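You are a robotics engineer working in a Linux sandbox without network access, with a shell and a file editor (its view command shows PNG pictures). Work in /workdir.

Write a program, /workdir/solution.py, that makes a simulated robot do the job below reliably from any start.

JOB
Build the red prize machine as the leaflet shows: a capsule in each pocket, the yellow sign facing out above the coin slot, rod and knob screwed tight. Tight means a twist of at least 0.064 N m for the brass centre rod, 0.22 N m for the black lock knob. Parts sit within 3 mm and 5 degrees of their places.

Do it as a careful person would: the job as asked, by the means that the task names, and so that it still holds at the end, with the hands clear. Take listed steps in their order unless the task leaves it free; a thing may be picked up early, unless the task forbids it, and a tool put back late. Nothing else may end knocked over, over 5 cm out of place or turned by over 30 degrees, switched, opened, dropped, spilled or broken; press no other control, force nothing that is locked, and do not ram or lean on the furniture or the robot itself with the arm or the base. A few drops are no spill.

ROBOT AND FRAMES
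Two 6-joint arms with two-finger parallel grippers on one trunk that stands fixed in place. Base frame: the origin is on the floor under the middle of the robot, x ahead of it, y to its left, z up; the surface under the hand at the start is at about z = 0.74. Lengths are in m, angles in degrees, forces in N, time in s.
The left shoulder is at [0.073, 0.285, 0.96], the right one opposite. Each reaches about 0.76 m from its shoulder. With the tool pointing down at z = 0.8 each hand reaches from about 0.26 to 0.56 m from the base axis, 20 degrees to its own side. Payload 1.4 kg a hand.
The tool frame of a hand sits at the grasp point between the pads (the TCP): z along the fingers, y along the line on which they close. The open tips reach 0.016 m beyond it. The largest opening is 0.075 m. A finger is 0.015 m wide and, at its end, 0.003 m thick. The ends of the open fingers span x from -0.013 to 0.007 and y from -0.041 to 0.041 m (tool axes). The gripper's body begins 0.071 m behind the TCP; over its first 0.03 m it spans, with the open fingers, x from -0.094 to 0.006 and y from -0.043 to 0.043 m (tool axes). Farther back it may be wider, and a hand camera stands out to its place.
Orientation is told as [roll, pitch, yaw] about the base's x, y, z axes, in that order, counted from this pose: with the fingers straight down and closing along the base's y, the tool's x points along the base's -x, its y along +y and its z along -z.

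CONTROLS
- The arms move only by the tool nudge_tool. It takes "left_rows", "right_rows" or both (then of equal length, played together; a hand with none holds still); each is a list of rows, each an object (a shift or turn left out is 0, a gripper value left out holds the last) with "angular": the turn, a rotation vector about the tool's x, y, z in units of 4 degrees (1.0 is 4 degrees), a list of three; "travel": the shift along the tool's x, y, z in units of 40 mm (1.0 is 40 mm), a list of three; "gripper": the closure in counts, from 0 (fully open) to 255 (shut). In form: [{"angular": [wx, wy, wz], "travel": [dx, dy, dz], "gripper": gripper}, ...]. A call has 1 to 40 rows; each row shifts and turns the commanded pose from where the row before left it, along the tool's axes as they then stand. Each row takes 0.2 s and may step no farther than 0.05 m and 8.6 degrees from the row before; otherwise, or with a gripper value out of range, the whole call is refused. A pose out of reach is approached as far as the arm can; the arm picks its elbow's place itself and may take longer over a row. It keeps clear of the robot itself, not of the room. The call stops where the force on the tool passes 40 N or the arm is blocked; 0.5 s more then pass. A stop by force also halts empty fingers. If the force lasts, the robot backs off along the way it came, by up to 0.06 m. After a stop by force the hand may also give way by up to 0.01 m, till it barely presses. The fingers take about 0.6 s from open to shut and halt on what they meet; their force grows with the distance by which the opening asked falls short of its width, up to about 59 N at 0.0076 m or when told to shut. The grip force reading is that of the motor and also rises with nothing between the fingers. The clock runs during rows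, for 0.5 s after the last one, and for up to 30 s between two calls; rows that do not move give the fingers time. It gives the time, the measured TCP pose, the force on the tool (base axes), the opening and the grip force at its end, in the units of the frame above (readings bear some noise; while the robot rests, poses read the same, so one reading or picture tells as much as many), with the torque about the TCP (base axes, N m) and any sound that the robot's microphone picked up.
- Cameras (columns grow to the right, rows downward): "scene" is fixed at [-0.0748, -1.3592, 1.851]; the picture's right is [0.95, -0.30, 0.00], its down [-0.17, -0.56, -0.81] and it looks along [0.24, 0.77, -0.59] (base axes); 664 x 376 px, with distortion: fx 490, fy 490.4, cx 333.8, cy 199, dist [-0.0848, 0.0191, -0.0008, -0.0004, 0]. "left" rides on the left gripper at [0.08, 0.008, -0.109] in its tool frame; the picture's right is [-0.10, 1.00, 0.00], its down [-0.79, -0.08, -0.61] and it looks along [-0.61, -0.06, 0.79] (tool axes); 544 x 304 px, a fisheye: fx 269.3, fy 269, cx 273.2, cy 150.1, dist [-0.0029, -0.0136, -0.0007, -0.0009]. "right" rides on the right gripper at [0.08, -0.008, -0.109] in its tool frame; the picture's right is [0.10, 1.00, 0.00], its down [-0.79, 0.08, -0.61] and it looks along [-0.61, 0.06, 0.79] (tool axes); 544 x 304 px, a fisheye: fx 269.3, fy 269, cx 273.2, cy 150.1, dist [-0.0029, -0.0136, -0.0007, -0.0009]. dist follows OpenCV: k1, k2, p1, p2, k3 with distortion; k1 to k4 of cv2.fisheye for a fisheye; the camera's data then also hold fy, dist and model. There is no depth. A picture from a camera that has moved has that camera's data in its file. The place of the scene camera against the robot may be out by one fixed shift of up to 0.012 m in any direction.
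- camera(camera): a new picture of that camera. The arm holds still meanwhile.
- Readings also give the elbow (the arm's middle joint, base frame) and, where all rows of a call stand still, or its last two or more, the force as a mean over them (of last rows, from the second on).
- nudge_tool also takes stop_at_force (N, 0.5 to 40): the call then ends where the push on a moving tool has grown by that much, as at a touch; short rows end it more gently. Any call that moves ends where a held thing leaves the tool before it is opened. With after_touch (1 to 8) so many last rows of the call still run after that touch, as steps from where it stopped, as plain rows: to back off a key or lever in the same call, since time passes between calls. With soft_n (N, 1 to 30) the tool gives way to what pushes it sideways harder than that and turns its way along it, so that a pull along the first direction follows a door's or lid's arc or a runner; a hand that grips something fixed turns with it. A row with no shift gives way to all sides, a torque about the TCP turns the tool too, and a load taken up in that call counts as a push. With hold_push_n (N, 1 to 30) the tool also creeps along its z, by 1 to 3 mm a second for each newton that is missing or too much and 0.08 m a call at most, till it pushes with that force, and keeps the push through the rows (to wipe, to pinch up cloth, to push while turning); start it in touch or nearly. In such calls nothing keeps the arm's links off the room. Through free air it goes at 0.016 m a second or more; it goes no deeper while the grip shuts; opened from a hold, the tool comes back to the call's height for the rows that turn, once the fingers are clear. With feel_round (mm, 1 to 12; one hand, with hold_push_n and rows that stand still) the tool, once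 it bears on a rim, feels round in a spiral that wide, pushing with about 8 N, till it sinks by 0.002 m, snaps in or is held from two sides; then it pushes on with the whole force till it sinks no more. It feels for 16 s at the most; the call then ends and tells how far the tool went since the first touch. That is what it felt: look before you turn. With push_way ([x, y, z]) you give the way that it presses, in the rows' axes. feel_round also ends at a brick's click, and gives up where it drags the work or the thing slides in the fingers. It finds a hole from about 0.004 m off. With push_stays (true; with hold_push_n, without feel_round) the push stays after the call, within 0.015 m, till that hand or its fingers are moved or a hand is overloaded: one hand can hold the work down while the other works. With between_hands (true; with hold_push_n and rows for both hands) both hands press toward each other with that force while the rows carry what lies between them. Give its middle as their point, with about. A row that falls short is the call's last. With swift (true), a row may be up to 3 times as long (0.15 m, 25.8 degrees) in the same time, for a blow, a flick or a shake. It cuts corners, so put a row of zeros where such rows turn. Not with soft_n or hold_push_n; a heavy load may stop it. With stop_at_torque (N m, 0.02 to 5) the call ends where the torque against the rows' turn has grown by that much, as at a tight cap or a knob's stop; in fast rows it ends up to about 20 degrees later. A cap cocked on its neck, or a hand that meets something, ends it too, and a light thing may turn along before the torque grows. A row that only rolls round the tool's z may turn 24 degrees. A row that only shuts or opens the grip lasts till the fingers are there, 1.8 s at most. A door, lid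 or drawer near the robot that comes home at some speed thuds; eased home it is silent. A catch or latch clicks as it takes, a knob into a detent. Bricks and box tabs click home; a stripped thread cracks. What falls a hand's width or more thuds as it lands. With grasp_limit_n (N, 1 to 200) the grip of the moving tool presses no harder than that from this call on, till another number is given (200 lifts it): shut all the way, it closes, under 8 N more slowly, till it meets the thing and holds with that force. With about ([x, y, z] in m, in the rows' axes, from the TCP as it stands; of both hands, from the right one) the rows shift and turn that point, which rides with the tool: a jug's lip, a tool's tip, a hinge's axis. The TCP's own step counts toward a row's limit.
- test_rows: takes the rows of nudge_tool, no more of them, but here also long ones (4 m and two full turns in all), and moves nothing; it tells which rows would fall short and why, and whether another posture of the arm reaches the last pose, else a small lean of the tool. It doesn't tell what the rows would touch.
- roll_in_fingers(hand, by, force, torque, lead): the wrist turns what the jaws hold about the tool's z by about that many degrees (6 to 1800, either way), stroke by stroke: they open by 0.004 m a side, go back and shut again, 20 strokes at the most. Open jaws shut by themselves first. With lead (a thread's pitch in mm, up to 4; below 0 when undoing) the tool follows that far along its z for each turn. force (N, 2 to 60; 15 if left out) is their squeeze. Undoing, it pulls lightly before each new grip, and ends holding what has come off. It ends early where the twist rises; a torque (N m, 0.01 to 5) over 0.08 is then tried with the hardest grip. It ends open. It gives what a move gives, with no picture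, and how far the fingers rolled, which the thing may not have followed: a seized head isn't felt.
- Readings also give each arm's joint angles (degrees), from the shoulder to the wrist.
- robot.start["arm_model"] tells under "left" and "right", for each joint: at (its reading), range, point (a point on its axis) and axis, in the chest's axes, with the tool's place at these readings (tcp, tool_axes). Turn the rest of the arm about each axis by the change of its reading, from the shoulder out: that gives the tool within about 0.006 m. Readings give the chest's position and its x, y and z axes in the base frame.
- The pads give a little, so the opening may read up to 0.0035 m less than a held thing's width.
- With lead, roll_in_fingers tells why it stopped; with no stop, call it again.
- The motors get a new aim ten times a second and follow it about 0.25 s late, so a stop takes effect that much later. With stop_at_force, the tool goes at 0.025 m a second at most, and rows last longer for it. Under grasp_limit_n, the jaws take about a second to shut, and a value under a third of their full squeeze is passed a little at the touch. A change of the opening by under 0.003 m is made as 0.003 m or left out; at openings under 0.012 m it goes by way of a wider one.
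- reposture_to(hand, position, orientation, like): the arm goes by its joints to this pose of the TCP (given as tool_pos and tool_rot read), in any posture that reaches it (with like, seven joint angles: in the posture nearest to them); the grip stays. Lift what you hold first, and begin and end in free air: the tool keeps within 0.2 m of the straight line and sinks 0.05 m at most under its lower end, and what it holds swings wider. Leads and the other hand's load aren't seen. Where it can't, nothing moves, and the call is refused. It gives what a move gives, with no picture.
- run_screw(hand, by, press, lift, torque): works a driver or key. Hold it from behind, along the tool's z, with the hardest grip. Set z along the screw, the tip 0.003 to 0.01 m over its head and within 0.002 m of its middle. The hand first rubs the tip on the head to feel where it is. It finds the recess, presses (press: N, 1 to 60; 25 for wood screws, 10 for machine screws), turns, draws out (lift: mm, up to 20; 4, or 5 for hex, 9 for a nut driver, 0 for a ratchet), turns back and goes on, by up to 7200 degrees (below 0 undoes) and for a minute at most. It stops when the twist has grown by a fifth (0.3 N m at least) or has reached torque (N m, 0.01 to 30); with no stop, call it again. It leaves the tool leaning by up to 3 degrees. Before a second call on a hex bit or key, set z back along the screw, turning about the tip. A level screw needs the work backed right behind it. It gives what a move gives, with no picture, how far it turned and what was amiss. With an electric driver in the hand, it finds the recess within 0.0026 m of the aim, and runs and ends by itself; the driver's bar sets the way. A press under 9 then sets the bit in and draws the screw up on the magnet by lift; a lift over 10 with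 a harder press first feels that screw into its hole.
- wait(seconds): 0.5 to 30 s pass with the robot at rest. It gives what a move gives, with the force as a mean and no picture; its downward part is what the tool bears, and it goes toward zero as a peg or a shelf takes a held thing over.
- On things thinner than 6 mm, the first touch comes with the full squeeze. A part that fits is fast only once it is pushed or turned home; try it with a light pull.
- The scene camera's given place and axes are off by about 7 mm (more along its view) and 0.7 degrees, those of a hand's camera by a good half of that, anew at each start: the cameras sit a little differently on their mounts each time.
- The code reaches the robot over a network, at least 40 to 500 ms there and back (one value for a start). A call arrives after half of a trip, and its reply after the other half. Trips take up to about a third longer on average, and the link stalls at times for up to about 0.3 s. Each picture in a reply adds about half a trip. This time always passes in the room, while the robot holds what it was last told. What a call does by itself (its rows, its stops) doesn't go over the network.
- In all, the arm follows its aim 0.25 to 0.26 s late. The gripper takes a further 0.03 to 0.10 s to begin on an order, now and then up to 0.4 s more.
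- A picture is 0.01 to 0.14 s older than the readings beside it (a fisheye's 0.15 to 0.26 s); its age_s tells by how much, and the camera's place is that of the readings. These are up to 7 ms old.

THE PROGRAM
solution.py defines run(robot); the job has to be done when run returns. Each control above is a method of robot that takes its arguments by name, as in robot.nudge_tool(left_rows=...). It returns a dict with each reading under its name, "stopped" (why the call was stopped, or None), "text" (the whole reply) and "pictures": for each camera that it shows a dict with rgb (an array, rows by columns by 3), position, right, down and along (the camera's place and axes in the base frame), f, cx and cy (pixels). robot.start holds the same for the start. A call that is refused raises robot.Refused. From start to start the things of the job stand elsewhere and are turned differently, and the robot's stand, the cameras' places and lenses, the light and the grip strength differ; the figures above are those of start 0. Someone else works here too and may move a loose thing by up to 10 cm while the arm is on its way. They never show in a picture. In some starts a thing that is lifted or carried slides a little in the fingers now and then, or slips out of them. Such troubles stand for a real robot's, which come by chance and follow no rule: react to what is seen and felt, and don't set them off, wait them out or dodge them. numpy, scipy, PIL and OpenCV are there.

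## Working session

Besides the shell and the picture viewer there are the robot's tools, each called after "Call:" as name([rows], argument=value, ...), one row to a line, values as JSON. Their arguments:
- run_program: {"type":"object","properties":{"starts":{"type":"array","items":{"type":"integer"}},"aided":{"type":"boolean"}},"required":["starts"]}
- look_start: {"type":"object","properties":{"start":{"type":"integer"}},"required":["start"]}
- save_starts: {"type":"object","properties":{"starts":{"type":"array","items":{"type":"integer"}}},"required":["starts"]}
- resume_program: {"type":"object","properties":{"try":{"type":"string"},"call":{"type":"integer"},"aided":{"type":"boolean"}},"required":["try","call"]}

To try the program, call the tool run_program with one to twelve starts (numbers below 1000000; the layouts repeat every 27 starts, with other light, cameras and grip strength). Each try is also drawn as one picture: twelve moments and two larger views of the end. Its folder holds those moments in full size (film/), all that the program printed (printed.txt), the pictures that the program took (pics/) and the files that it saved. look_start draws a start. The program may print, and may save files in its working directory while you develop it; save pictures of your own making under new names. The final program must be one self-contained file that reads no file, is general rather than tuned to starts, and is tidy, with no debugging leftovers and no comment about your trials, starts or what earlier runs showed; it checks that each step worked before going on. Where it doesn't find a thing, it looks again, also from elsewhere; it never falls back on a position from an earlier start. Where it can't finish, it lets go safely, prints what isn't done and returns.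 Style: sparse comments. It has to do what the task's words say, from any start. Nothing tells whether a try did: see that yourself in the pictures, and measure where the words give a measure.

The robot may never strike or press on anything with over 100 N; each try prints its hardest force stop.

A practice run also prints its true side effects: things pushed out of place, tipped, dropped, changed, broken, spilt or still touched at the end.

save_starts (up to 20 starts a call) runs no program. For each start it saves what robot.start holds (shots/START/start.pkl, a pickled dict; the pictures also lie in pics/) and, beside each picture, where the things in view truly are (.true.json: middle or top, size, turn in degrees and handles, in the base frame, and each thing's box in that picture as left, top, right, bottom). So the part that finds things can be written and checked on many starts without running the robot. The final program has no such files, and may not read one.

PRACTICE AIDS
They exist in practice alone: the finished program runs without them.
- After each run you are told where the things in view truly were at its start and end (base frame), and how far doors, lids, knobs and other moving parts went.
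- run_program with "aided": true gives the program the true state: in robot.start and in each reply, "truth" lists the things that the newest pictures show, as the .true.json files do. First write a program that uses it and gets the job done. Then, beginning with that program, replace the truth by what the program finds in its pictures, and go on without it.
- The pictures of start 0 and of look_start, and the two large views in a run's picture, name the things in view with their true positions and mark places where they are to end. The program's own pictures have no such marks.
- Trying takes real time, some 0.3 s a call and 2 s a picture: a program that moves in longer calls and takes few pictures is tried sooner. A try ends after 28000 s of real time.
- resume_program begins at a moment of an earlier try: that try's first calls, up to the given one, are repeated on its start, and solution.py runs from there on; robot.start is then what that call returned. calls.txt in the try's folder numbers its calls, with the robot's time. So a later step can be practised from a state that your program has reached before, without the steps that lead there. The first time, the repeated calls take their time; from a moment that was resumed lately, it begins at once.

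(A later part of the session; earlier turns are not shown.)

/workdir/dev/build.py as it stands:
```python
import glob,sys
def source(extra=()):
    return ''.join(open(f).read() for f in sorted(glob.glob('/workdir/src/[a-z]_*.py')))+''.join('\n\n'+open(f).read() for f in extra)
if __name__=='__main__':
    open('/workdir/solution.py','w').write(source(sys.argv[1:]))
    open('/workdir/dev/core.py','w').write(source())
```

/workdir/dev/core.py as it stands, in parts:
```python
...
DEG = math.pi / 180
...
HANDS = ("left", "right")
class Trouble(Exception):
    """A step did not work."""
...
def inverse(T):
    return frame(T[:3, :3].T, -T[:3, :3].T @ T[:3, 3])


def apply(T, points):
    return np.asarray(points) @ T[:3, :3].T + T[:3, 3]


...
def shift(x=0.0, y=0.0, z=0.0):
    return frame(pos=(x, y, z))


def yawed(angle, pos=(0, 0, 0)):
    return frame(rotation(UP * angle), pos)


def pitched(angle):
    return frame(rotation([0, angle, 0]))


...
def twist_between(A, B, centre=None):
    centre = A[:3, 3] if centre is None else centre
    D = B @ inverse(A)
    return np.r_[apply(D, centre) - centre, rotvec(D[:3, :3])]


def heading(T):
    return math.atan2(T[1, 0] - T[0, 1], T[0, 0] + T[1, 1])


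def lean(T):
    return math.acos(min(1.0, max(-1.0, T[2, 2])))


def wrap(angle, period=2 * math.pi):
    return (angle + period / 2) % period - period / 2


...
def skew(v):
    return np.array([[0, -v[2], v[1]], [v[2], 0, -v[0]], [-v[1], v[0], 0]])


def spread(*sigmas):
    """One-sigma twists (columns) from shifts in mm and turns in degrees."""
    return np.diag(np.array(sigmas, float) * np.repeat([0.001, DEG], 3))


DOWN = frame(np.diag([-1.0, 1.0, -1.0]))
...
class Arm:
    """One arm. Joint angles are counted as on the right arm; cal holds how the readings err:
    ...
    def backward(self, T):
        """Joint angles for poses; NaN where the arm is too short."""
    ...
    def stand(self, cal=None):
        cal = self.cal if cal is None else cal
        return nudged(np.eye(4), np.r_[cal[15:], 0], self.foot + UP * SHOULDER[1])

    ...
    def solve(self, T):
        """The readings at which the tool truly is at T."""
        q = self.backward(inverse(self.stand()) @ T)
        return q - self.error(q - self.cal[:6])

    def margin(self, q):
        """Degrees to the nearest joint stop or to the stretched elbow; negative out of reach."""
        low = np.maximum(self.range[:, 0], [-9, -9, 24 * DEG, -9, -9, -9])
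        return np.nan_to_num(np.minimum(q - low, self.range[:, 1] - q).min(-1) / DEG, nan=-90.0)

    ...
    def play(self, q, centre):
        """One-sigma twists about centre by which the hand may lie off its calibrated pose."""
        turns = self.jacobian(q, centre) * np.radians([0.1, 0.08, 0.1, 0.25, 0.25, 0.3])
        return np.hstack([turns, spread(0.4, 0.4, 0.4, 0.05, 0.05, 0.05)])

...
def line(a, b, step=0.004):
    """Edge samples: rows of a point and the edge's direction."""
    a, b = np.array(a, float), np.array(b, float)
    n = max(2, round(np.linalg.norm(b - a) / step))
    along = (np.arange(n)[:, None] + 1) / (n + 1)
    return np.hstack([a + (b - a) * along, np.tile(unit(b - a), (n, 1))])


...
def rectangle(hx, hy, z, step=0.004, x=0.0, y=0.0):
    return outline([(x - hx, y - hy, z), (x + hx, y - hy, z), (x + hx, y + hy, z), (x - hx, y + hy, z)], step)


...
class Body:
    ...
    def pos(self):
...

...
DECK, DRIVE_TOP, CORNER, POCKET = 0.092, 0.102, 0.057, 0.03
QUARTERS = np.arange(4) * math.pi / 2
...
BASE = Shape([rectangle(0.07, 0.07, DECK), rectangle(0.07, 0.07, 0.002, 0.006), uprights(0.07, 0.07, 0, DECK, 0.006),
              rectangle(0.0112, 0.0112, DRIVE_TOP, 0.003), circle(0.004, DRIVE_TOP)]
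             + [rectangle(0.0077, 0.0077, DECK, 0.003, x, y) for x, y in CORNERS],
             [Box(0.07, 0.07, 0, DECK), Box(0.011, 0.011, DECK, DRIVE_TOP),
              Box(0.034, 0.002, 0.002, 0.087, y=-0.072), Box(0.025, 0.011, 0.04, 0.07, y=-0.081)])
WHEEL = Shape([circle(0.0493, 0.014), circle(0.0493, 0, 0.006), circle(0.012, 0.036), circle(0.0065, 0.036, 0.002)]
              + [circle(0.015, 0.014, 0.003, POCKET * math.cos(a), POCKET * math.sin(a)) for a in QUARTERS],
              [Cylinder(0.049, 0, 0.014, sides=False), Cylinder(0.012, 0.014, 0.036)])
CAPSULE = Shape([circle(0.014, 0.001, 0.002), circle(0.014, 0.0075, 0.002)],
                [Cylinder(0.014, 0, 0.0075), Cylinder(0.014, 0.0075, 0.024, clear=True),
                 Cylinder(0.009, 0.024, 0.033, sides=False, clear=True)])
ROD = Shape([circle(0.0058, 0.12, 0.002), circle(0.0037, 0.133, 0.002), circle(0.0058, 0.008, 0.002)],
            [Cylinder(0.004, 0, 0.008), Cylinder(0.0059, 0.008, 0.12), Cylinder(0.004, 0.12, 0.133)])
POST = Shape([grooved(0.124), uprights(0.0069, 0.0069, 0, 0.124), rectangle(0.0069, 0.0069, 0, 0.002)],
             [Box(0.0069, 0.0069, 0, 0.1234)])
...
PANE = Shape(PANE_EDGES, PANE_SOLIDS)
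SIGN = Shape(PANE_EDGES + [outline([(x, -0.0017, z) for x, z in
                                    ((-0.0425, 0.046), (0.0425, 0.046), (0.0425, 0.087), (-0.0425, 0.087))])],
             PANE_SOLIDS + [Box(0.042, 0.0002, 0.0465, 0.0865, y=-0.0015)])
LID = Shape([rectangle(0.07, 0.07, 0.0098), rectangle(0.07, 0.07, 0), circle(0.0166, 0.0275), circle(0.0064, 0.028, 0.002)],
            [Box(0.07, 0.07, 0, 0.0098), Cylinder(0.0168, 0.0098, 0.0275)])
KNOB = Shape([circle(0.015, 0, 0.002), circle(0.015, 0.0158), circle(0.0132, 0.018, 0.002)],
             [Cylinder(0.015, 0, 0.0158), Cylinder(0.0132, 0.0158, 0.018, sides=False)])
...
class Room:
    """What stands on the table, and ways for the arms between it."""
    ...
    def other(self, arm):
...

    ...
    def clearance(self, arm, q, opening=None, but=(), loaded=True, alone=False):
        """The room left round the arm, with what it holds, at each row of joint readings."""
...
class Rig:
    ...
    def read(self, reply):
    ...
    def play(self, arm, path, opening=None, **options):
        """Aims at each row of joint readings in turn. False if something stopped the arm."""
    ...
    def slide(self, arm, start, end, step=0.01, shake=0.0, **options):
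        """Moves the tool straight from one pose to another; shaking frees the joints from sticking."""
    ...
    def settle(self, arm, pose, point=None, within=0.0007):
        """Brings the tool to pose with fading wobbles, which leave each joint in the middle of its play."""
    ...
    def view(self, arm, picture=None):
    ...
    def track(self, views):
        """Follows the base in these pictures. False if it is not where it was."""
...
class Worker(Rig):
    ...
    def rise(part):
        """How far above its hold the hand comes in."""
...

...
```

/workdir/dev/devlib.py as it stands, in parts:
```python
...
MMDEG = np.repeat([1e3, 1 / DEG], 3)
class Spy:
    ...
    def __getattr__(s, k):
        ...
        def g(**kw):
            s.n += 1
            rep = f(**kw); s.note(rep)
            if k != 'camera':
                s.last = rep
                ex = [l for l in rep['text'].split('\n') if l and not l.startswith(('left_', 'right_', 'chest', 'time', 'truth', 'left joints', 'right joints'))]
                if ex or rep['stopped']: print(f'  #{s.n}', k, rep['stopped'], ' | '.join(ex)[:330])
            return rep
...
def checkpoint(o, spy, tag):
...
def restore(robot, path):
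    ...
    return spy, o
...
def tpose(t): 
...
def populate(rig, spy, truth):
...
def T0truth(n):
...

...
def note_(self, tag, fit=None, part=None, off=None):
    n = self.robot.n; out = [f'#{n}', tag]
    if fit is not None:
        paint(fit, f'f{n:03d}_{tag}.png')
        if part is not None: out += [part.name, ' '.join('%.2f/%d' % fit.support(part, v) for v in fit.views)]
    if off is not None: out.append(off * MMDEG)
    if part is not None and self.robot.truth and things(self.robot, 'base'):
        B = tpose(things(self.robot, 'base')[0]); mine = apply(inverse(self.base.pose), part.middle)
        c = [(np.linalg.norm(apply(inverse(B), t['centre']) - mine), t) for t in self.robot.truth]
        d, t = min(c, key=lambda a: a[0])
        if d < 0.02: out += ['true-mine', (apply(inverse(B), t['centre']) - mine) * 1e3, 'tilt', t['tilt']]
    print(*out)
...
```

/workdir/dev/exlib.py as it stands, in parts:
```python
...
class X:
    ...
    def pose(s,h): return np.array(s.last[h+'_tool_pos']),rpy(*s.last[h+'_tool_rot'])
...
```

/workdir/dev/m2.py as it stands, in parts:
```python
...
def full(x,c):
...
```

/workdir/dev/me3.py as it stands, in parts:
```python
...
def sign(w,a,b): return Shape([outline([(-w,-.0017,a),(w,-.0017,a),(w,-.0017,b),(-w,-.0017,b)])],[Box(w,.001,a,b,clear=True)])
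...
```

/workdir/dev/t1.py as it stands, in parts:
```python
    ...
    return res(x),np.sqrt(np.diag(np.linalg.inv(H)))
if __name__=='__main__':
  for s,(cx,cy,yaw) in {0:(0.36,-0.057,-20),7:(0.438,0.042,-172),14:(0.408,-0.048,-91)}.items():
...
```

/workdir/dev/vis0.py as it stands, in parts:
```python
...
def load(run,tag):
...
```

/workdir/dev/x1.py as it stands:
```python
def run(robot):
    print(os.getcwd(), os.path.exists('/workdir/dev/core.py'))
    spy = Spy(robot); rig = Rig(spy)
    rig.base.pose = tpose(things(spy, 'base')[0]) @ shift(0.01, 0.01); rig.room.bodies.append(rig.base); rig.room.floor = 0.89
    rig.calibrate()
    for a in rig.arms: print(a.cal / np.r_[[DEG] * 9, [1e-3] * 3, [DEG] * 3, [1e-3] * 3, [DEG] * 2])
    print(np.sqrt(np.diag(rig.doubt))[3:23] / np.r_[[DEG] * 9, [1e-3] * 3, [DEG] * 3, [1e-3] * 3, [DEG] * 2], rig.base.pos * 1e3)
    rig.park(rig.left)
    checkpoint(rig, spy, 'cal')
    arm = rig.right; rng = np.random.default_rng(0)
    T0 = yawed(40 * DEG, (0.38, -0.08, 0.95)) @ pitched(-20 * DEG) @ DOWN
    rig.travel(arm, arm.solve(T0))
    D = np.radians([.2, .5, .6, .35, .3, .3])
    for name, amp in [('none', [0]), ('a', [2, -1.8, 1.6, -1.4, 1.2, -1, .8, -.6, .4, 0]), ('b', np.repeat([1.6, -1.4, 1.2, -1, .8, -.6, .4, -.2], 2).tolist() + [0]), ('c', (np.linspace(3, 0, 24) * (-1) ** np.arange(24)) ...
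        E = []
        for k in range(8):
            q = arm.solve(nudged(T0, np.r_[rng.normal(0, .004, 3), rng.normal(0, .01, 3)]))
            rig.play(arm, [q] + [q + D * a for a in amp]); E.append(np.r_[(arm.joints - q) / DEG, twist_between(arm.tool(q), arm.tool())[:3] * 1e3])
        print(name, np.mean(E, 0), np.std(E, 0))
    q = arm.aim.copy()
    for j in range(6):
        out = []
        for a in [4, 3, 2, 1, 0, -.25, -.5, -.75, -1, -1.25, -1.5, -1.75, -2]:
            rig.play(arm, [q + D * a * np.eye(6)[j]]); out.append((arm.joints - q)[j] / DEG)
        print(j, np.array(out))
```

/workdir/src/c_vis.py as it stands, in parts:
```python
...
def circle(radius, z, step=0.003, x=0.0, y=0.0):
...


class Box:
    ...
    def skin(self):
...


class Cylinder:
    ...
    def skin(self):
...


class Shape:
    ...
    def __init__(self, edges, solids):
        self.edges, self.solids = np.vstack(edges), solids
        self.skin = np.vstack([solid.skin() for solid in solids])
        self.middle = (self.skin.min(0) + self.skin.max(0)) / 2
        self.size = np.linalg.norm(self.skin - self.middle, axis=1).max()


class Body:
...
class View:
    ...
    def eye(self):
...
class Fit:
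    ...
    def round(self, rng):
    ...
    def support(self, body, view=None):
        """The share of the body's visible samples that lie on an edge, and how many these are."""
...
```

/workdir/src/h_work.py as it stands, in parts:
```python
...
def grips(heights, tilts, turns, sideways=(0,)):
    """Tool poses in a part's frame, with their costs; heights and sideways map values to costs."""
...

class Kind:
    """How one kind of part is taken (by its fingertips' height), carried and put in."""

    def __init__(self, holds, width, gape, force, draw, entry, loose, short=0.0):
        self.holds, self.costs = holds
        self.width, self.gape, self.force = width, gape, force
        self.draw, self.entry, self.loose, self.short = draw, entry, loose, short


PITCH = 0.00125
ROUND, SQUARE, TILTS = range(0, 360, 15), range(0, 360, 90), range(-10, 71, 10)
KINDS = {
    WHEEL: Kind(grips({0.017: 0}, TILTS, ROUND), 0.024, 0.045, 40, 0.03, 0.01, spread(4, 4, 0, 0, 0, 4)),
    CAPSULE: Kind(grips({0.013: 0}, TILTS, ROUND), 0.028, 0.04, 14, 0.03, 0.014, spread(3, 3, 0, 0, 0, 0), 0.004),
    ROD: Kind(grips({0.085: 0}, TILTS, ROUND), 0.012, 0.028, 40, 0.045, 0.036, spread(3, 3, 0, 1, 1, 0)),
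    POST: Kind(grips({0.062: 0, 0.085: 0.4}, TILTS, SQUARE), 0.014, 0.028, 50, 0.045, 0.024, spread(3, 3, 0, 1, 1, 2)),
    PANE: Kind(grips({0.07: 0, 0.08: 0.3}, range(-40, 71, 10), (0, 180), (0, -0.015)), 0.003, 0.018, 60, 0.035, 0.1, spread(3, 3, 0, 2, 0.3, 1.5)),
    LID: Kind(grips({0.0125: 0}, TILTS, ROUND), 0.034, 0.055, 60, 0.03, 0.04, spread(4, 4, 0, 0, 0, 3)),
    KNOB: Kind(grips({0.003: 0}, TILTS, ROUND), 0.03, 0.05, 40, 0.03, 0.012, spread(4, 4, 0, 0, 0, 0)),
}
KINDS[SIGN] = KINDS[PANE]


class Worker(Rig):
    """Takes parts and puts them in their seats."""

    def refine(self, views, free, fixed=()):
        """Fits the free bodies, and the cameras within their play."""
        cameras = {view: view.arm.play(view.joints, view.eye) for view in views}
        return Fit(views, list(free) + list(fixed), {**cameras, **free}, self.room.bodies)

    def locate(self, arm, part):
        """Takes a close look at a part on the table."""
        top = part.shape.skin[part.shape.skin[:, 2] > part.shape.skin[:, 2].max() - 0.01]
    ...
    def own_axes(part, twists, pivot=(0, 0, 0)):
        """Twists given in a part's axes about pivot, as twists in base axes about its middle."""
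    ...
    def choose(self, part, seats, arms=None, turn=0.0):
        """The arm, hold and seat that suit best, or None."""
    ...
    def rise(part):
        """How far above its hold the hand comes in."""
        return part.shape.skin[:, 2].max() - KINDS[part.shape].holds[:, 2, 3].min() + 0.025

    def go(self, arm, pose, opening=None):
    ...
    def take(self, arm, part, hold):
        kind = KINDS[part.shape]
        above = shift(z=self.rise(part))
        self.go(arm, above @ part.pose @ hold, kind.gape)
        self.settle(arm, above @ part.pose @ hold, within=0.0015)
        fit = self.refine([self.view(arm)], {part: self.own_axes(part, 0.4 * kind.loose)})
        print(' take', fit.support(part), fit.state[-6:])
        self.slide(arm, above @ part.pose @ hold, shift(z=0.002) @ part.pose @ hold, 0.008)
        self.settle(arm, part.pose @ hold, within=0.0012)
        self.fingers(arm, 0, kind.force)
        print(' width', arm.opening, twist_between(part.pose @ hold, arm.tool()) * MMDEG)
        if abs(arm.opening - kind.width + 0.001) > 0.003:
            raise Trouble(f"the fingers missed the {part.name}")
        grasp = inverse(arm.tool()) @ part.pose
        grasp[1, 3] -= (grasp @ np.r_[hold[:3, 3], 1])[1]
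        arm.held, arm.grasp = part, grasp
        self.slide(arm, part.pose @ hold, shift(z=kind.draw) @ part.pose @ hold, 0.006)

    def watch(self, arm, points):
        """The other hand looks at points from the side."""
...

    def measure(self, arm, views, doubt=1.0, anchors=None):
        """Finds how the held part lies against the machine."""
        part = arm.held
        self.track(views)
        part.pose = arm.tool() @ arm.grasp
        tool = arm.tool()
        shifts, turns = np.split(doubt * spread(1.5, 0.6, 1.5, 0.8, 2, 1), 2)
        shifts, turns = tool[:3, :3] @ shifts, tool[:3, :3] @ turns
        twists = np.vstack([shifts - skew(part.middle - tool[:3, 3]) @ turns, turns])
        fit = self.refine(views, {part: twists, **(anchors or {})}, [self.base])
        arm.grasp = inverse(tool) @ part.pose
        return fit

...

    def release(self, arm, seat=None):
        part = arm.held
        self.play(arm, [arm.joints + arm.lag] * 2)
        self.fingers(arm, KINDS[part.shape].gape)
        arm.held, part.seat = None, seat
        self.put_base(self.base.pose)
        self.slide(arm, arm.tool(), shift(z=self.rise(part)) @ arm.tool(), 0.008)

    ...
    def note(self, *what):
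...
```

```bash
cd /workdir && python3 - <<'E'
p='src/h_work.py'; s=open(p).read()
a=s.index('    def measure(self'); b=s.index('    def release(self')
s=s[:a]+'''    def measure(self, arm, views, doubt=1.0, anchors=()):
        """Finds how the held part, and the seated parts that are to take it, lie against the machine."""
        part = arm.held
        self.track(views)
        tool = arm.tool()
        part.pose = tool @ arm.grasp
        shifts, turns = np.split(doubt * spread(1.5, 0.6, 1.5, 0.8, 2, 1), 2)
        shifts, turns = tool[:3, :3] @ shifts, tool[:3, :3] @ turns
        free = {body: self.own_axes(body, doubt * KINDS[body.shape].seated) for body in anchors}
        free[part] = np.vstack([shifts - skew(part.middle - tool[:3, 3]) @ turns, turns])
        fit = self.refine(views, free, [self.base])
        arm.grasp = inverse(tool) @ part.pose
        for body in anchors:
            body.seat = inverse(self.base.pose) @ body.pose
        return fit

    def aimed(self, arm, seat, height):
        """The tool's pose with the held part that high over its seat."""
        return self.base.pose @ shift(z=height) @ seat @ inverse(arm.grasp)

    def offset(self, part, seat):
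        """The twist from the seat to the part, in the seat's axes."""
        return twist_between(np.eye(4), inverse(self.base.pose @ seat) @ part.pose)

    def trued(self, seat, anchors):
        """The seat, moved to where the parts that form it stand."""
        if not anchors:
            return seat
        if anchors[0].shape is WHEEL:
            wheel = anchors[0].seat
            return yawed(wrap(heading(wheel), math.pi / 2), (*wheel[:2, 3], 0)) @ seat
        tops = np.array([apply(body.seat, (0, 0, body.shape.height))[:2] for body in anchors])
        turn = 0.0
        if len(anchors) > 1:
            found, meant = (p - p.mean(0) for p in (tops @ [1, 1j], np.sign(tops) @ [1, 1j]))
            turn = np.angle(found @ meant.conj())
        return yawed(heading(seat) + turn, (*tops.mean(0), seat[2, 3]))

    def hover(self, arm, seat, anchors=(), side=None, aside=np.eye(4)):
        """Brings the held part just over its seat, watched by both cameras. Returns the true seat."""
        part, watcher = arm.held, self.room.other(arm)
        kind = KINDS[part.shape]
        for turn in range(4):
            views = [self.view(arm)] + ([self.view(watcher)] if side else [])
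            fit = self.measure(arm, views, 0.4 if turn else 1.0, anchors)
            true = self.trued(seat, anchors) @ aside
            off = self.offset(part, true)
            self.note("hover", fit, part, off)
            if turn and (turn == 3 or np.linalg.norm(off * [1, 1, 0, 0.02, 0.02, kind.span]) < 0.0007):
                return true
            self.settle(arm, self.aimed(arm, true, kind.entry + 0.004), part.pos)

    def lower(self, arm, seat, end):
        """Lets the held part down till it is that high over its seat or comes to bear. Returns its height."""
        kind = KINDS[arm.held.shape]
        aim = height = self.offset(arm.held, seat)[2]
        while height > end + 0.001 and height - aim < 0.009:
            step = 0.009 if height > kind.entry - 0.008 else 0.016
            start, aim = aim, max(min(aim, height) - step, min(end - 0.003, aim - 0.004))
            self.slide(arm, self.aimed(arm, seat, start), self.aimed(arm, seat, aim), step / 6, shake=0.8)
            height = self.offset(arm.held, seat)[2]
            self.note("low %.1f" % (aim * 1e3), None, None, self.offset(arm.held, seat))
        return height

    def insert(self, arm, seat, anchors=()):
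        """Puts the held part in. Where it lands on a rim, lifts it, looks again and tries next to it."""
        part = arm.held
        kind = KINDS[part.shape]
        self.go(arm, self.aimed(arm, seat, kind.entry + 0.01))
        side = self.watch(arm, apply(self.base.pose @ seat, circle(max(kind.span, 0.008), kind.entry + 0.005, 0.02)[:, :3]))
        for x, y in PECKS:
            true = self.hover(arm, seat, anchors, side, shift(x, y))
            if self.lower(arm, true, kind.short) < kind.short + 0.003:
                return true @ shift(-x, -y)
            self.play(arm, [arm.joints + arm.lag] * 2)
            self.slide(arm, arm.tool(), self.aimed(arm, true, kind.entry + 0.006), 0.005)
        raise Trouble(f"the {part.name} does not go in")

'''+s[b:]
a=s.index('class Kind:'); b=s.index('class Worker')
s=s[:a]+'''class Kind:
    """How one kind of part is taken, carried and put in.

    width and gape are the fingers' openings on it and round it; draw lifts it out of its rack;
    entry is its height over its seat at the first touch, short the height at which it is let go;
    span is the half length that has to line up; loose and seated tell how it may lie off."""

    def __init__(self, holds, width, gape, force, draw, entry, loose, seated=None, short=0.0, span=0.0):
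        self.holds, self.costs = holds
        self.width, self.gape, self.force = width, gape, force
        self.draw, self.entry, self.short, self.span = draw, entry, short, span
        self.loose, self.seated = spread(*loose), spread(*seated or (1, 1, 0, 0, 0, 0))


PITCH = 0.00125
PECKS = 0.001 * np.array([(0, 0), (0, 0), (1, 0), (-1, 0), (0, 1), (0, -1), (1, 1), (-1, -1), (1, -1), (-1, 1)])
ROUND, SQUARE, TILTS = range(0, 360, 15), range(0, 360, 90), range(-10, 71, 10)
KINDS = {
    WHEEL: Kind(grips({0.017: 0}, TILTS, ROUND), 0.024, 0.045, 40, 0.03, 0.01, (4, 4, 0, 0, 0, 4), (0.5, 0.5, 0, 0, 0, 2),
                span=0.015),
    CAPSULE: Kind(grips({0.013: 0}, TILTS, ROUND), 0.028, 0.04, 14, 0.03, 0.014, (3, 3, 0, 0, 0, 0), short=0.005),
    ROD: Kind(grips({0.085: 0}, TILTS, ROUND), 0.012, 0.028, 40, 0.045, 0.027, (3, 3, 0, 1, 1, 0), (0.4, 0.4, 0, 0.1, 0.1, 0)),
    POST: Kind(grips({0.062: 0, 0.085: 0.4}, TILTS, SQUARE), 0.014, 0.028, 50, 0.045, 0.024, (3, 3, 0, 1, 1, 2),
               (0.6, 0.6, 0, 0.2, 0.2, 1.5), span=0.01),
    PANE: Kind(grips({0.07: 0, 0.08: 0.3}, range(-40, 71, 10), (0, 180), (0, -0.015)), 0.003, 0.018, 60, 0.035, 0.1,
               (3, 3, 0, 2, 0.3, 1.5), span=0.053),
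    LID: Kind(grips({0.0125: 0}, TILTS, ROUND), 0.034, 0.055, 60, 0.03, 0.035, (4, 4, 0, 0, 0, 3), span=0.05),
    KNOB: Kind(grips({0.003: 0}, TILTS, ROUND), 0.03, 0.05, 40, 0.03, 0.004, (4, 4, 0, 0, 0, 0)),
}
KINDS[SIGN] = KINDS[PANE]


'''+s[b:]
s=s.replace("return part.shape.skin[:, 2].max() - KINDS","return part.shape.height - KINDS")
s=s.replace("        print(' take', fit.support(part), fit.state[-6:])\n","        self.note('take', fit, part)\n").replace("        print(' width', arm.opening, twist_between(part.pose @ hold, arm.tool()) * MMDEG)\n","")
open(p,'w').write(s)
p='src/c_vis.py'; s=open(p).read()
s=s.replace("        self.size = np.linalg.norm(self.skin - self.middle, axis=1).max()\n","        self.size = np.linalg.norm(self.skin - self.middle, axis=1).max()\n        self.height = self.skin[:, 2].max()\n")
open(p,'w').write(s)
p='dev/devlib.py'; s=open(p).read()
s=s.replace("if ex or rep['stopped']: print(f'  #{s.n}', k, rep['stopped'], ' | '.join(ex)[:330])","if ex or rep['stopped']: print(f'  #{s.n}', k, (' | '.join(ex)).replace('; the commanded pose is now the measured one', '')[:200])")
s=s.replace("if off is not None: out.append(off * MMDEG)","if off is not None: out.append(' '.join('%.1f' % v for v in off * MMDEG))")
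s=s.replace("out += ['true-mine', (apply(inverse(B), t['centre']) - mine) * 1e3, 'tilt', t['tilt']]","out += ['err', ' '.join('%.1f' % v for v in (apply(inverse(B), t['centre']) - mine) * 1e3), 'tilt', t['tilt']]")
s+='''
def fetch(rig, part, seats, turn=0):
    arm, hold, seat = rig.choose(part, seats, turn=turn)
    fit = rig.locate(arm, part); rig.note('locate', fit, part)
    arm, hold, seat = rig.choose(part, seats, [arm], turn); print(arm.name, 'tilt %.0f' % (lean(hold @ DOWN) / DEG), hold[:3, 3] * 1e3, 'seat', seat[:3, 3] * 1e3)
    rig.take(arm, part, hold)
    return arm, seat
'''
open(p,'w').write(s)
E
cat > dev/x10.py <<'E'
@guarded
def run(robot):
    spy, rig = restore(robot, '/workdir/runs/018_start0/ck_postin.pkl')
    rig.release(rig.busy, shift(z=-0.004) @ rig.seat)
    for part, (x, y) in zip(rig.P['post'][2::-1], [(-1, 1), (1, -1), (-1, -1)]):
        arm, seat = fetch(rig, part, [yawed(a, (x * CORNER, y * CORNER, DECK - 0.024)) for a in QUARTERS])
        rig.release(arm, rig.insert(arm, seat))
    checkpoint(rig, spy, 'posts')
    for part in rig.P['sign'] + rig.P['plain']:
        for a in QUARTERS:
            for arm in rig.arms:
                c = rig.choose(part, [yawed(a) @ shift(0, -CORNER, DECK) @ yawed(b) for b in (0, math.pi)], [arm])
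                print(part.name, a / DEG, arm.name, c and (round(lean(c[1] @ DOWN) / DEG), c[1][:3, 3] * 1e3, round(heading(c[2]) / DEG)))
E
python3 dev/build.py dev/devlib.py dev/x10.py
```

```text
(no output)
```

Call:
resume_program(try="018_start0", call=358, aided=true)

```text
start 0: the program ran to its end; ended at 1275 s after 108 calls; force stops 0; side effects: none; picture: runs/019_start0/film.png
truly, at the start (base frame, m): prize machine base middle [0.36, -0.057, 0.791], turned -20.0 degrees; pocket wheel middle [0.53, 0.053, 0.758], turned -73.0 degrees; yellow capsule middle [0.265, 0.257, 0.76], turned -61.0 degrees; yellow capsule middle [0.288, 0.216, 0.76], turned -61.0 degrees; yellow capsule middle [0.311, 0.175, 0.76], turned -61.0 degrees; yellow capsule middle [0.334, 0.134, 0.76], turned -61.0 degrees; corner post middle [0.311, -0.196, 0.807], turned -90.0 degrees; corner post middle [0.311, -0.232, 0.807], turned -90.0 degrees; corner post middle [0.311, -0.268, 0.807], turned -90.0 degrees; corner post middle [0.311, -0.304, 0.807], turned -90.0 degrees; sign pane middle [0.523, -0.191, 0.795], turned -118.0 degrees; plain pane middle [0.554, -0.207, 0.795], turned -118.0 degrees; plain pane middle [0.586, -0.224, 0.795], turned -118.0 degrees; plain pane middle [0.618, -0.241, 0.795], turned -118.0 degrees; prize machine lid middle [0.503, 0.358, 0.754], turned -21.0 degrees; brass centre rod middle [0.311, -0.34, 0.811], turned -90.0 degrees
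truly, at the end (base frame, m): prize machine base middle [0.36, -0.057, 0.791], turned -20.0 degrees; pocket wheel middle [0.364, -0.046, 0.85], turned -110.0 degrees; yellow capsule middle [0.355, -0.074, 0.848], turned -50.0 degrees; yellow capsule middle [0.373, -0.018, 0.848], turned -65.0 degrees; yellow capsule middle [0.392, -0.057, 0.848], turned -155.0 degrees; yellow capsule middle [0.337, -0.037, 0.848], turned -65.0 degrees; corner post middle [0.291, -0.081, 0.87], turned -20.0 degrees; corner post middle [0.398, -0.119, 0.87], turned 159.0 degrees; corner post middle [0.329, 0.027, 0.87], turned 70.0 degrees; corner post middle [0.437, -0.012, 0.87], turned 70.0 degrees; sign pane middle [0.523, -0.191, 0.795], turned -118.0 degrees; plain pane middle [0.554, -0.207, 0.795], turned -118.0 degrees; plain pane middle [0.586, -0.224, 0.795], turned -118.0 degrees; plain pane middle [0.618, -0.241, 0.795], turned -118.0 degrees; prize machine lid middle [0.503, 0.358, 0.754], turned -21.0 degrees; brass centre rod middle [0.364, -0.046, 0.901], turned 71.0 degrees
97] seat [ 57. -57.  68.]
#407 take post 0.88/99 err -0.2 1.8 0.3 tilt 0
#417 hover post 0.86/60 0.68/40 -2.6 -0.3 35.6 -0.3 1.5 1.4 err 0.2 0.2 -1.3 tilt 1
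#423 hover post 0.87/60 0.60/36 -0.1 0.8 26.7 0.1 0.2 0.3 err 0.3 0.5 -1.4 tilt 0
#426 hover post 0.88/61 0.66/39 -0.1 -0.1 28.9 0.0 0.1 0.1 err -0.1 0.7 -0.6 tilt 0
#427 low 19.9 -0.3 0.3 22.9 0.1 0.0 -0.0
#428 low 10.9 -0.4 0.4 15.8 0.1 0.1 -0.0
#429 low -3.0 -0.2 0.4 1.2 -0.1 0.2 0.2
#430 low -7.0 -0.5 0.6 1.1 -0.1 0.2 0.2
#431 low -11.0 -0.1 0.3 1.0 -0.1 0.2 0.2
#436 locate post 0.81/54 err 0.3 2.0 0.3 tilt 0
right tilt 20 [ 0.    0.   79.43] seat [-57. -57.  68.]
#439 take post 0.86/96 err 0.2 2.2 0.3 tilt 0
#448 hover post 0.86/59 0.82/47 0.8 -0.7 38.2 0.8 0.1 -0.2 err -0.6 1.4 -0.9 tilt 1
#452 hover post 0.79/55 0.81/46 -1.0 -3.1 27.4 -1.6 0.4 -0.0 err -0.8 2.8 -1.0 tilt 0
#455 hover post 0.84/59 0.89/51 -0.5 2.7 28.1 1.6 0.4 0.1 err -0.6 1.7 -0.7 tilt 1
#458 hover post 0.82/57 0.86/50 0.0 0.4 27.6 0.3 -0.1 0.2 err -1.2 1.3 -1.3 tilt 1
#459 low 18.6 -0.2 -0.4 20.6 -0.1 0.2 0.0
#460 low 9.6 -0.3 -0.9 11.7 0.0 0.1 -0.0
#461 low -3.0 -0.4 -0.8 1.7 0.1 -0.0 0.1
#462 low -7.0 0.1 -1.0 1.6 0.1 -0.0 -0.0
#463 low -11.0 -0.6 -0.7 1.5 0.1 -0.0 0.1
[ck posts call 466 t=1275 cpu=7]
sign 0.0 left None
sign 0.0 right (30, array([ 0.  ,  0.  , 87.36]), 180)
sign 90.0 left None
sign 90.0 right (30, array([ 0.  ,  0.  , 87.36]), -90)
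sign 180.0 left None
sign 180.0 right (40, array([ 0.  ,  0.  , 86.76]), 180)
sign 270.0 left None
sign 270.0 right (20, array([ 0.  ,  0.  , 87.43]), -90)
plain 0.0 left None
plain 0.0 right (30, array([ 0.  ,  0.  , 87.36]), 180)
plain 90.0 left None
plain 90.0 right (30, array([ 0.  ,  0.  , 87.36]), -90)
plain 180.0 left None
plain 180.0 right (40, array([ 0.  ,  0.  , 86.76]), 180)
plain 270.0 left None
plain 270.0 right (20, array([ 0.  ,  0.  , 87.43]), -90)
plain 0.0 left None
plain 0.0 right (30, array([ 0.  ,  0.  , 87.36]), 180)
plain 90.0 left None
plain 90.0 right (30, array([ 0.  ,  0.  , 87.36]), -90)
plain 180.0 left None
plain 180.0 right (40, array([ 0.  ,  0.  , 86.76]), 180)
plain 270.0 left None
plain 270.0 right (30, array([ 0.  ,  0.  , 87.36]), -90)
plain 0.0 left None
plain 0.0 right (40, array([ 0.  ,  0.  , 86.76]), 180)
plain 90.0 left None
plain 90.0 right (40, array([ 0.  ,  0.  , 86.76]), -90)
plain 180.0 left None
plain 180.0 right (40, array([ 0.  ,  0.  , 86.76]), 180)
plain 270.0 left None
plain 270.0 right (40, array([ 0.  ,  0.  , 86.76]), -90)
```

```bash
cd /workdir && export OPENBLAS_NUM_THREADS=1 && python3 -c "
import json
t=json.load(open('shots/5/pics/000_scene.true.json'))
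print(t.keys()); print([ (x['name']) for x in t['things']])
" && cat > dev/lay.py <<'E'
import sys; sys.path.insert(0,'/workdir/dev')
exec(open('/workdir/dev/core.py').read()); exec(open('/workdir/dev/devlib.py').read())
class Fake(Worker):
    def __init__(s,n):
        s.left,s.right=s.arms=[Arm(k) for k in HANDS]; s.room=Room(s.arms)
        truth=T0truth(n); s.base=Body('base',BASE,tpose([t for t in truth if 'base' in t['name']][0]))
        populate(s,None,truth); s.room.bodies.append(s.base); s.room.bodies.remove(s.P['knob'][0])
        for a in s.arms:
            a.joints=a.backward(shift(0.27, 0.45 * a.side, 1.03) @ pitched(-15 * DEG) @ DOWN); a.mount=np.eye(4)
def draw(r,n,extra=()):
    S=330; im=np.full((250,350,3),255,np.uint8)
    px=lambda p:(int(175-p[1]*S),int(280-p[0]*S))
    for x in (0.2,0.4,0.6,0.8): cv2.line(im,px((x,1)),px((x,-1)),(225,225,225))
    for y in (-0.3,0.3): cv2.circle(im,px((0.06,y)),int(0.45*S),(200,230,200)); cv2.circle(im,px((0.06,y)),int(0.7*S),(200,200,240))
    for b in r.room.bodies+list(extra):
        col={'base':(0,0,220),'new':(0,160,0),'wheel':(120,120,120),'lid':(120,0,200),'sign':(0,200,255)}.get(b.name,(60,90,120))
        h=cv2.convexHull(np.array([px(p) for p in apply(b.pose,b.shape.skin)])); cv2.polylines(im,[h],True,col,1)
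        if b.shape is BASE: cv2.line(im,px(b.pos),px(apply(b.pose,(0,-.09,0))),col,2)
    cv2.putText(im,str(n),(3,15),0,.5,(0,0,0),1); cv2.rectangle(im,(0,0),(349,249),(0,0,0))
    return im
if __name__=='__main__':
    ims=[draw(Fake(n),n) for n in range(27)]+[np.full((250,350,3),255,np.uint8)]*3
    cv2.imwrite('/tmp/lay.png',np.vstack([np.hstack(ims[i:i+5]) for i in range(0,30,5)]))
E
python3 dev/lay.py
```

```text
dict_keys(['time_s', 'things'])
['prize machine base', 'pocket wheel', 'yellow capsule', 'yellow capsule', 'yellow capsule', 'yellow capsule', 'corner post', 'corner post', 'corner post', 'corner post', 'sign pane', 'plain pane', 'plain pane', 'plain pane', 'prize machine lid', 'brass centre rod']
```

View /tmp/lay.png

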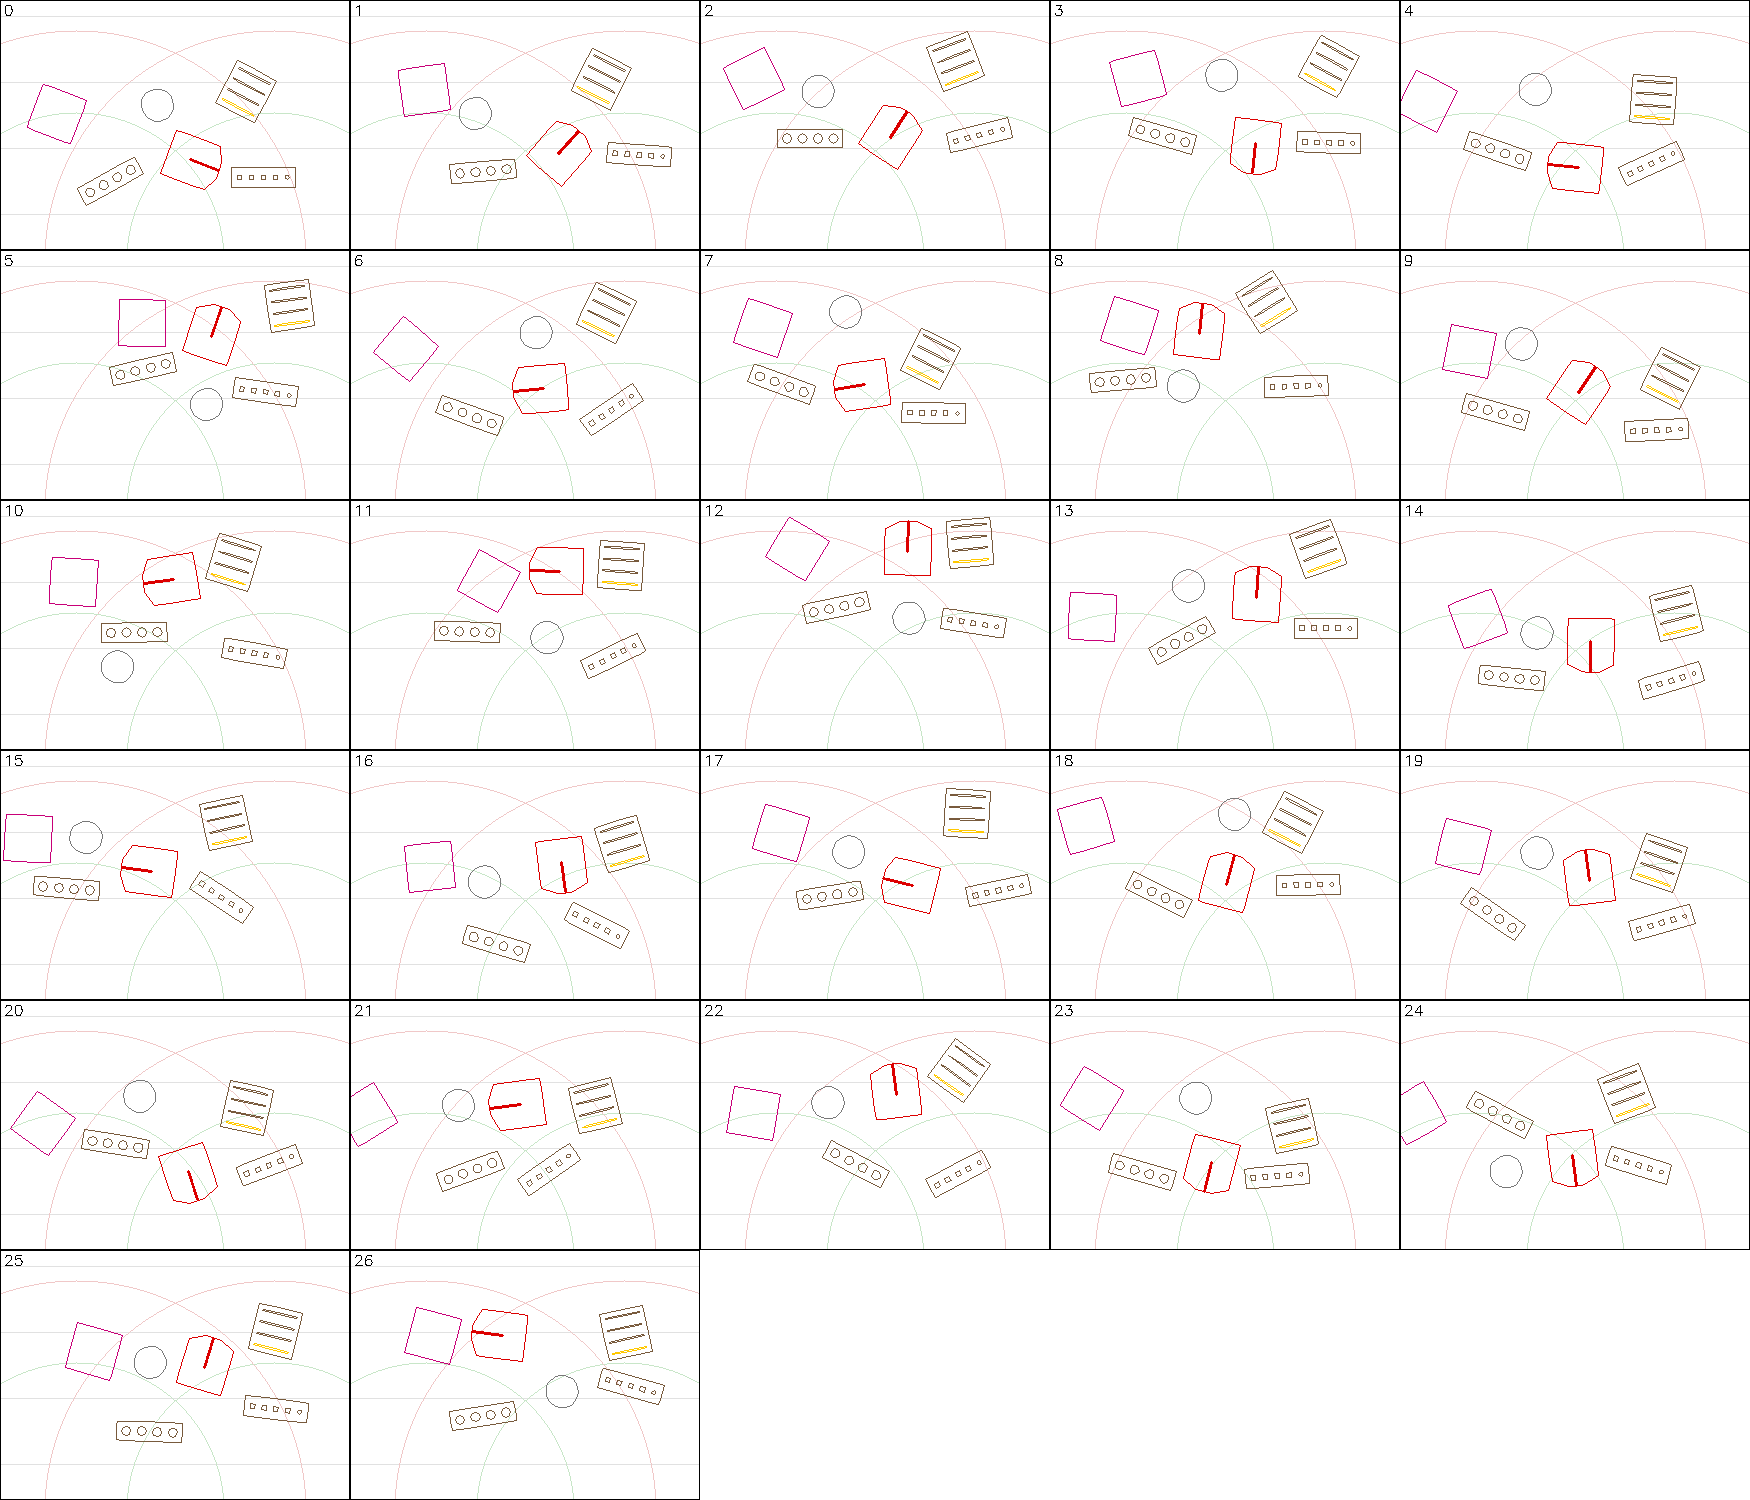

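```bash
cd /workdir && export OPENBLAS_NUM_THREADS=1 && cat > dev/f1.py <<'E'
exec(open('/workdir/dev/lay.py').read().split("if __name__")[0])
KINDS[PANE].holds,KINDS[PANE].costs=grips({0.07: 0, 0.08: 0.3}, range(-40, 81, 5), (0, 180), (0, -0.015,-0.03))
def takes(r,part,arm,mm=3):
    k=KINDS[part.shape]
    q=np.array([arm.solve(shift(z=z)@part.pose@k.holds) for z in (0,k.draw,r.rise(part))])
    m=arm.margin(q).min(0); ok=np.flatnonzero(m>mm); out=[]
    ok=ok[np.argsort(k.costs[ok])]
    for i in ok[:200]:
        if r.room.clearance(arm,q[:,i],k.gape,[part],loaded=False,alone=True).min()>0.0015: return round(lean(k.holds[i]@DOWN)/DEG)
    return 'c' if len(ok) else '-'
if __name__=='__main__':
  for n in range(27):
    r=Fake(n); s=f'{n:2d}'
    for key in ('wheel','capsule','rod','post','sign','plain','lid'):
        s+=f' | {key[:2]}'
        for p in r.P[key]:
            t=[takes(r,p,a) for a in r.arms]; r.room.bodies.remove(p)
            s+=' '+''.join(f'{h}{x}' for h,x in zip('LR',t) if x!='-').ljust(3,'.') if key in('wheel','sign','plain','lid') or all(isinstance(x,str) for x in t) else ''
    print(s, ' d=%.2f'%np.linalg.norm(r.P['plain'][-1].pos[:2]-[.06,-.3]))
E
python3 dev/f1.py
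```

```text
 0 | wh L0R30 | ca | ro | po | si R10 | pl R10 R25 R35 | li L10  d=0.56
 1 | wh L10R40 | ca | ro | po | si R15 | pl R25 R40 R55 | li L10  d=0.60
 2 | wh L0Rc | ca | ro | po | si R60 | pl ... ... ... | li L20  d=0.66
 3 | wh L40R40 | ca | ro | po | si R10 | pl R25 R65 R80 | li L20  d=0.64
 4 | wh L20R50 | ca | ro | po | si L65R10 | pl L80R10 R15 ... | li L10  d=0.54
 5 | wh L10R10 | ca | ro | po | si ... | pl ... ... ... | li L30Rc  d=0.67
 6 | wh L40R40 | ca | ro | po | si R35 | pl R30 R60 R80 | li L10  d=0.65
 7 | wh L40Rc | ca | ro | po | si R10 | pl R10 R10 R15 | li L20  d=0.52
 8 | wh L10R30 | ca | ro | po | si L70 | pl Lc. ... ... | li L20  d=0.71
 9 | wh L10Rc | ca | ro | po | si L80R10 | pl R10 R10 R10 | li L10  d=0.45
10 | wh L10R20 | ca | ro | po | si R20 | pl R55 R75 ... | li L0.  d=0.66
11 | wh L10R10 | ca | ro | po | si ... | pl ... ... ... | li L30R50  d=0.64
12 | wh L30R10 | ca | ro | po | si ... | pl ... ... ... | li L40  d=0.71
13 | wh L20R50 | ca | ro | po | si Rc. | pl ... ... ... | li L10  d=0.69
14 | wh L10R30 | ca | ro | po | si L65R10 | pl L70R10 L80R10 R10 | li L10Rc  d=0.50
15 | wh L10 | ca | ro | po | si Lc. | pl L70 ... ... | li L0.  d=0.64
16 | wh L10R30 | ca | ro | po | si LcR10 | pl LcR10 R5. ... | li L10Rc  d=0.56
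17 | wh L0R40 | ca | ro | po | si ... | pl ... ... ... | li L20  d=0.65
18 | wh L50R50 | ca | ro | po | si R25 | pl R35 R45 R60 | li L30  d=0.62
19 | wh L10R40 | ca | ro | po | si LcR10 | pl R10 R10 R10 | li L10  d=0.50
20 | wh L0R40 | ca | ro | po | si L60R10 | pl L75R10 R10 R0. | li L10  d=0.52
21 | wh L10R50 | ca | ro | po | si L50R10 | pl LcR10 LcR10 Lc. | li L10  d=0.53
22 | wh L10R50 | ca | ro | po | si R25 | pl R30 R45 R55 | li L10  d=0.62
23 | wh L0R40 | ca | ro | po | si L40R10 | pl L45R10 L50R10 L55R10 | li L10  d=0.47
24 | wh L10R30 | ca | ro | po | si L45R10 | pl L50R0 L60 L60 | li L10  d=0.58
25 | wh L10R30 | ca | ro | po | si R10 | pl R10 ... ... | li L10Rc  d=0.60
26 | wh L20R10 | ca | ro | po | si R10 | pl R10 ... ... | li L0.  d=0.59
```

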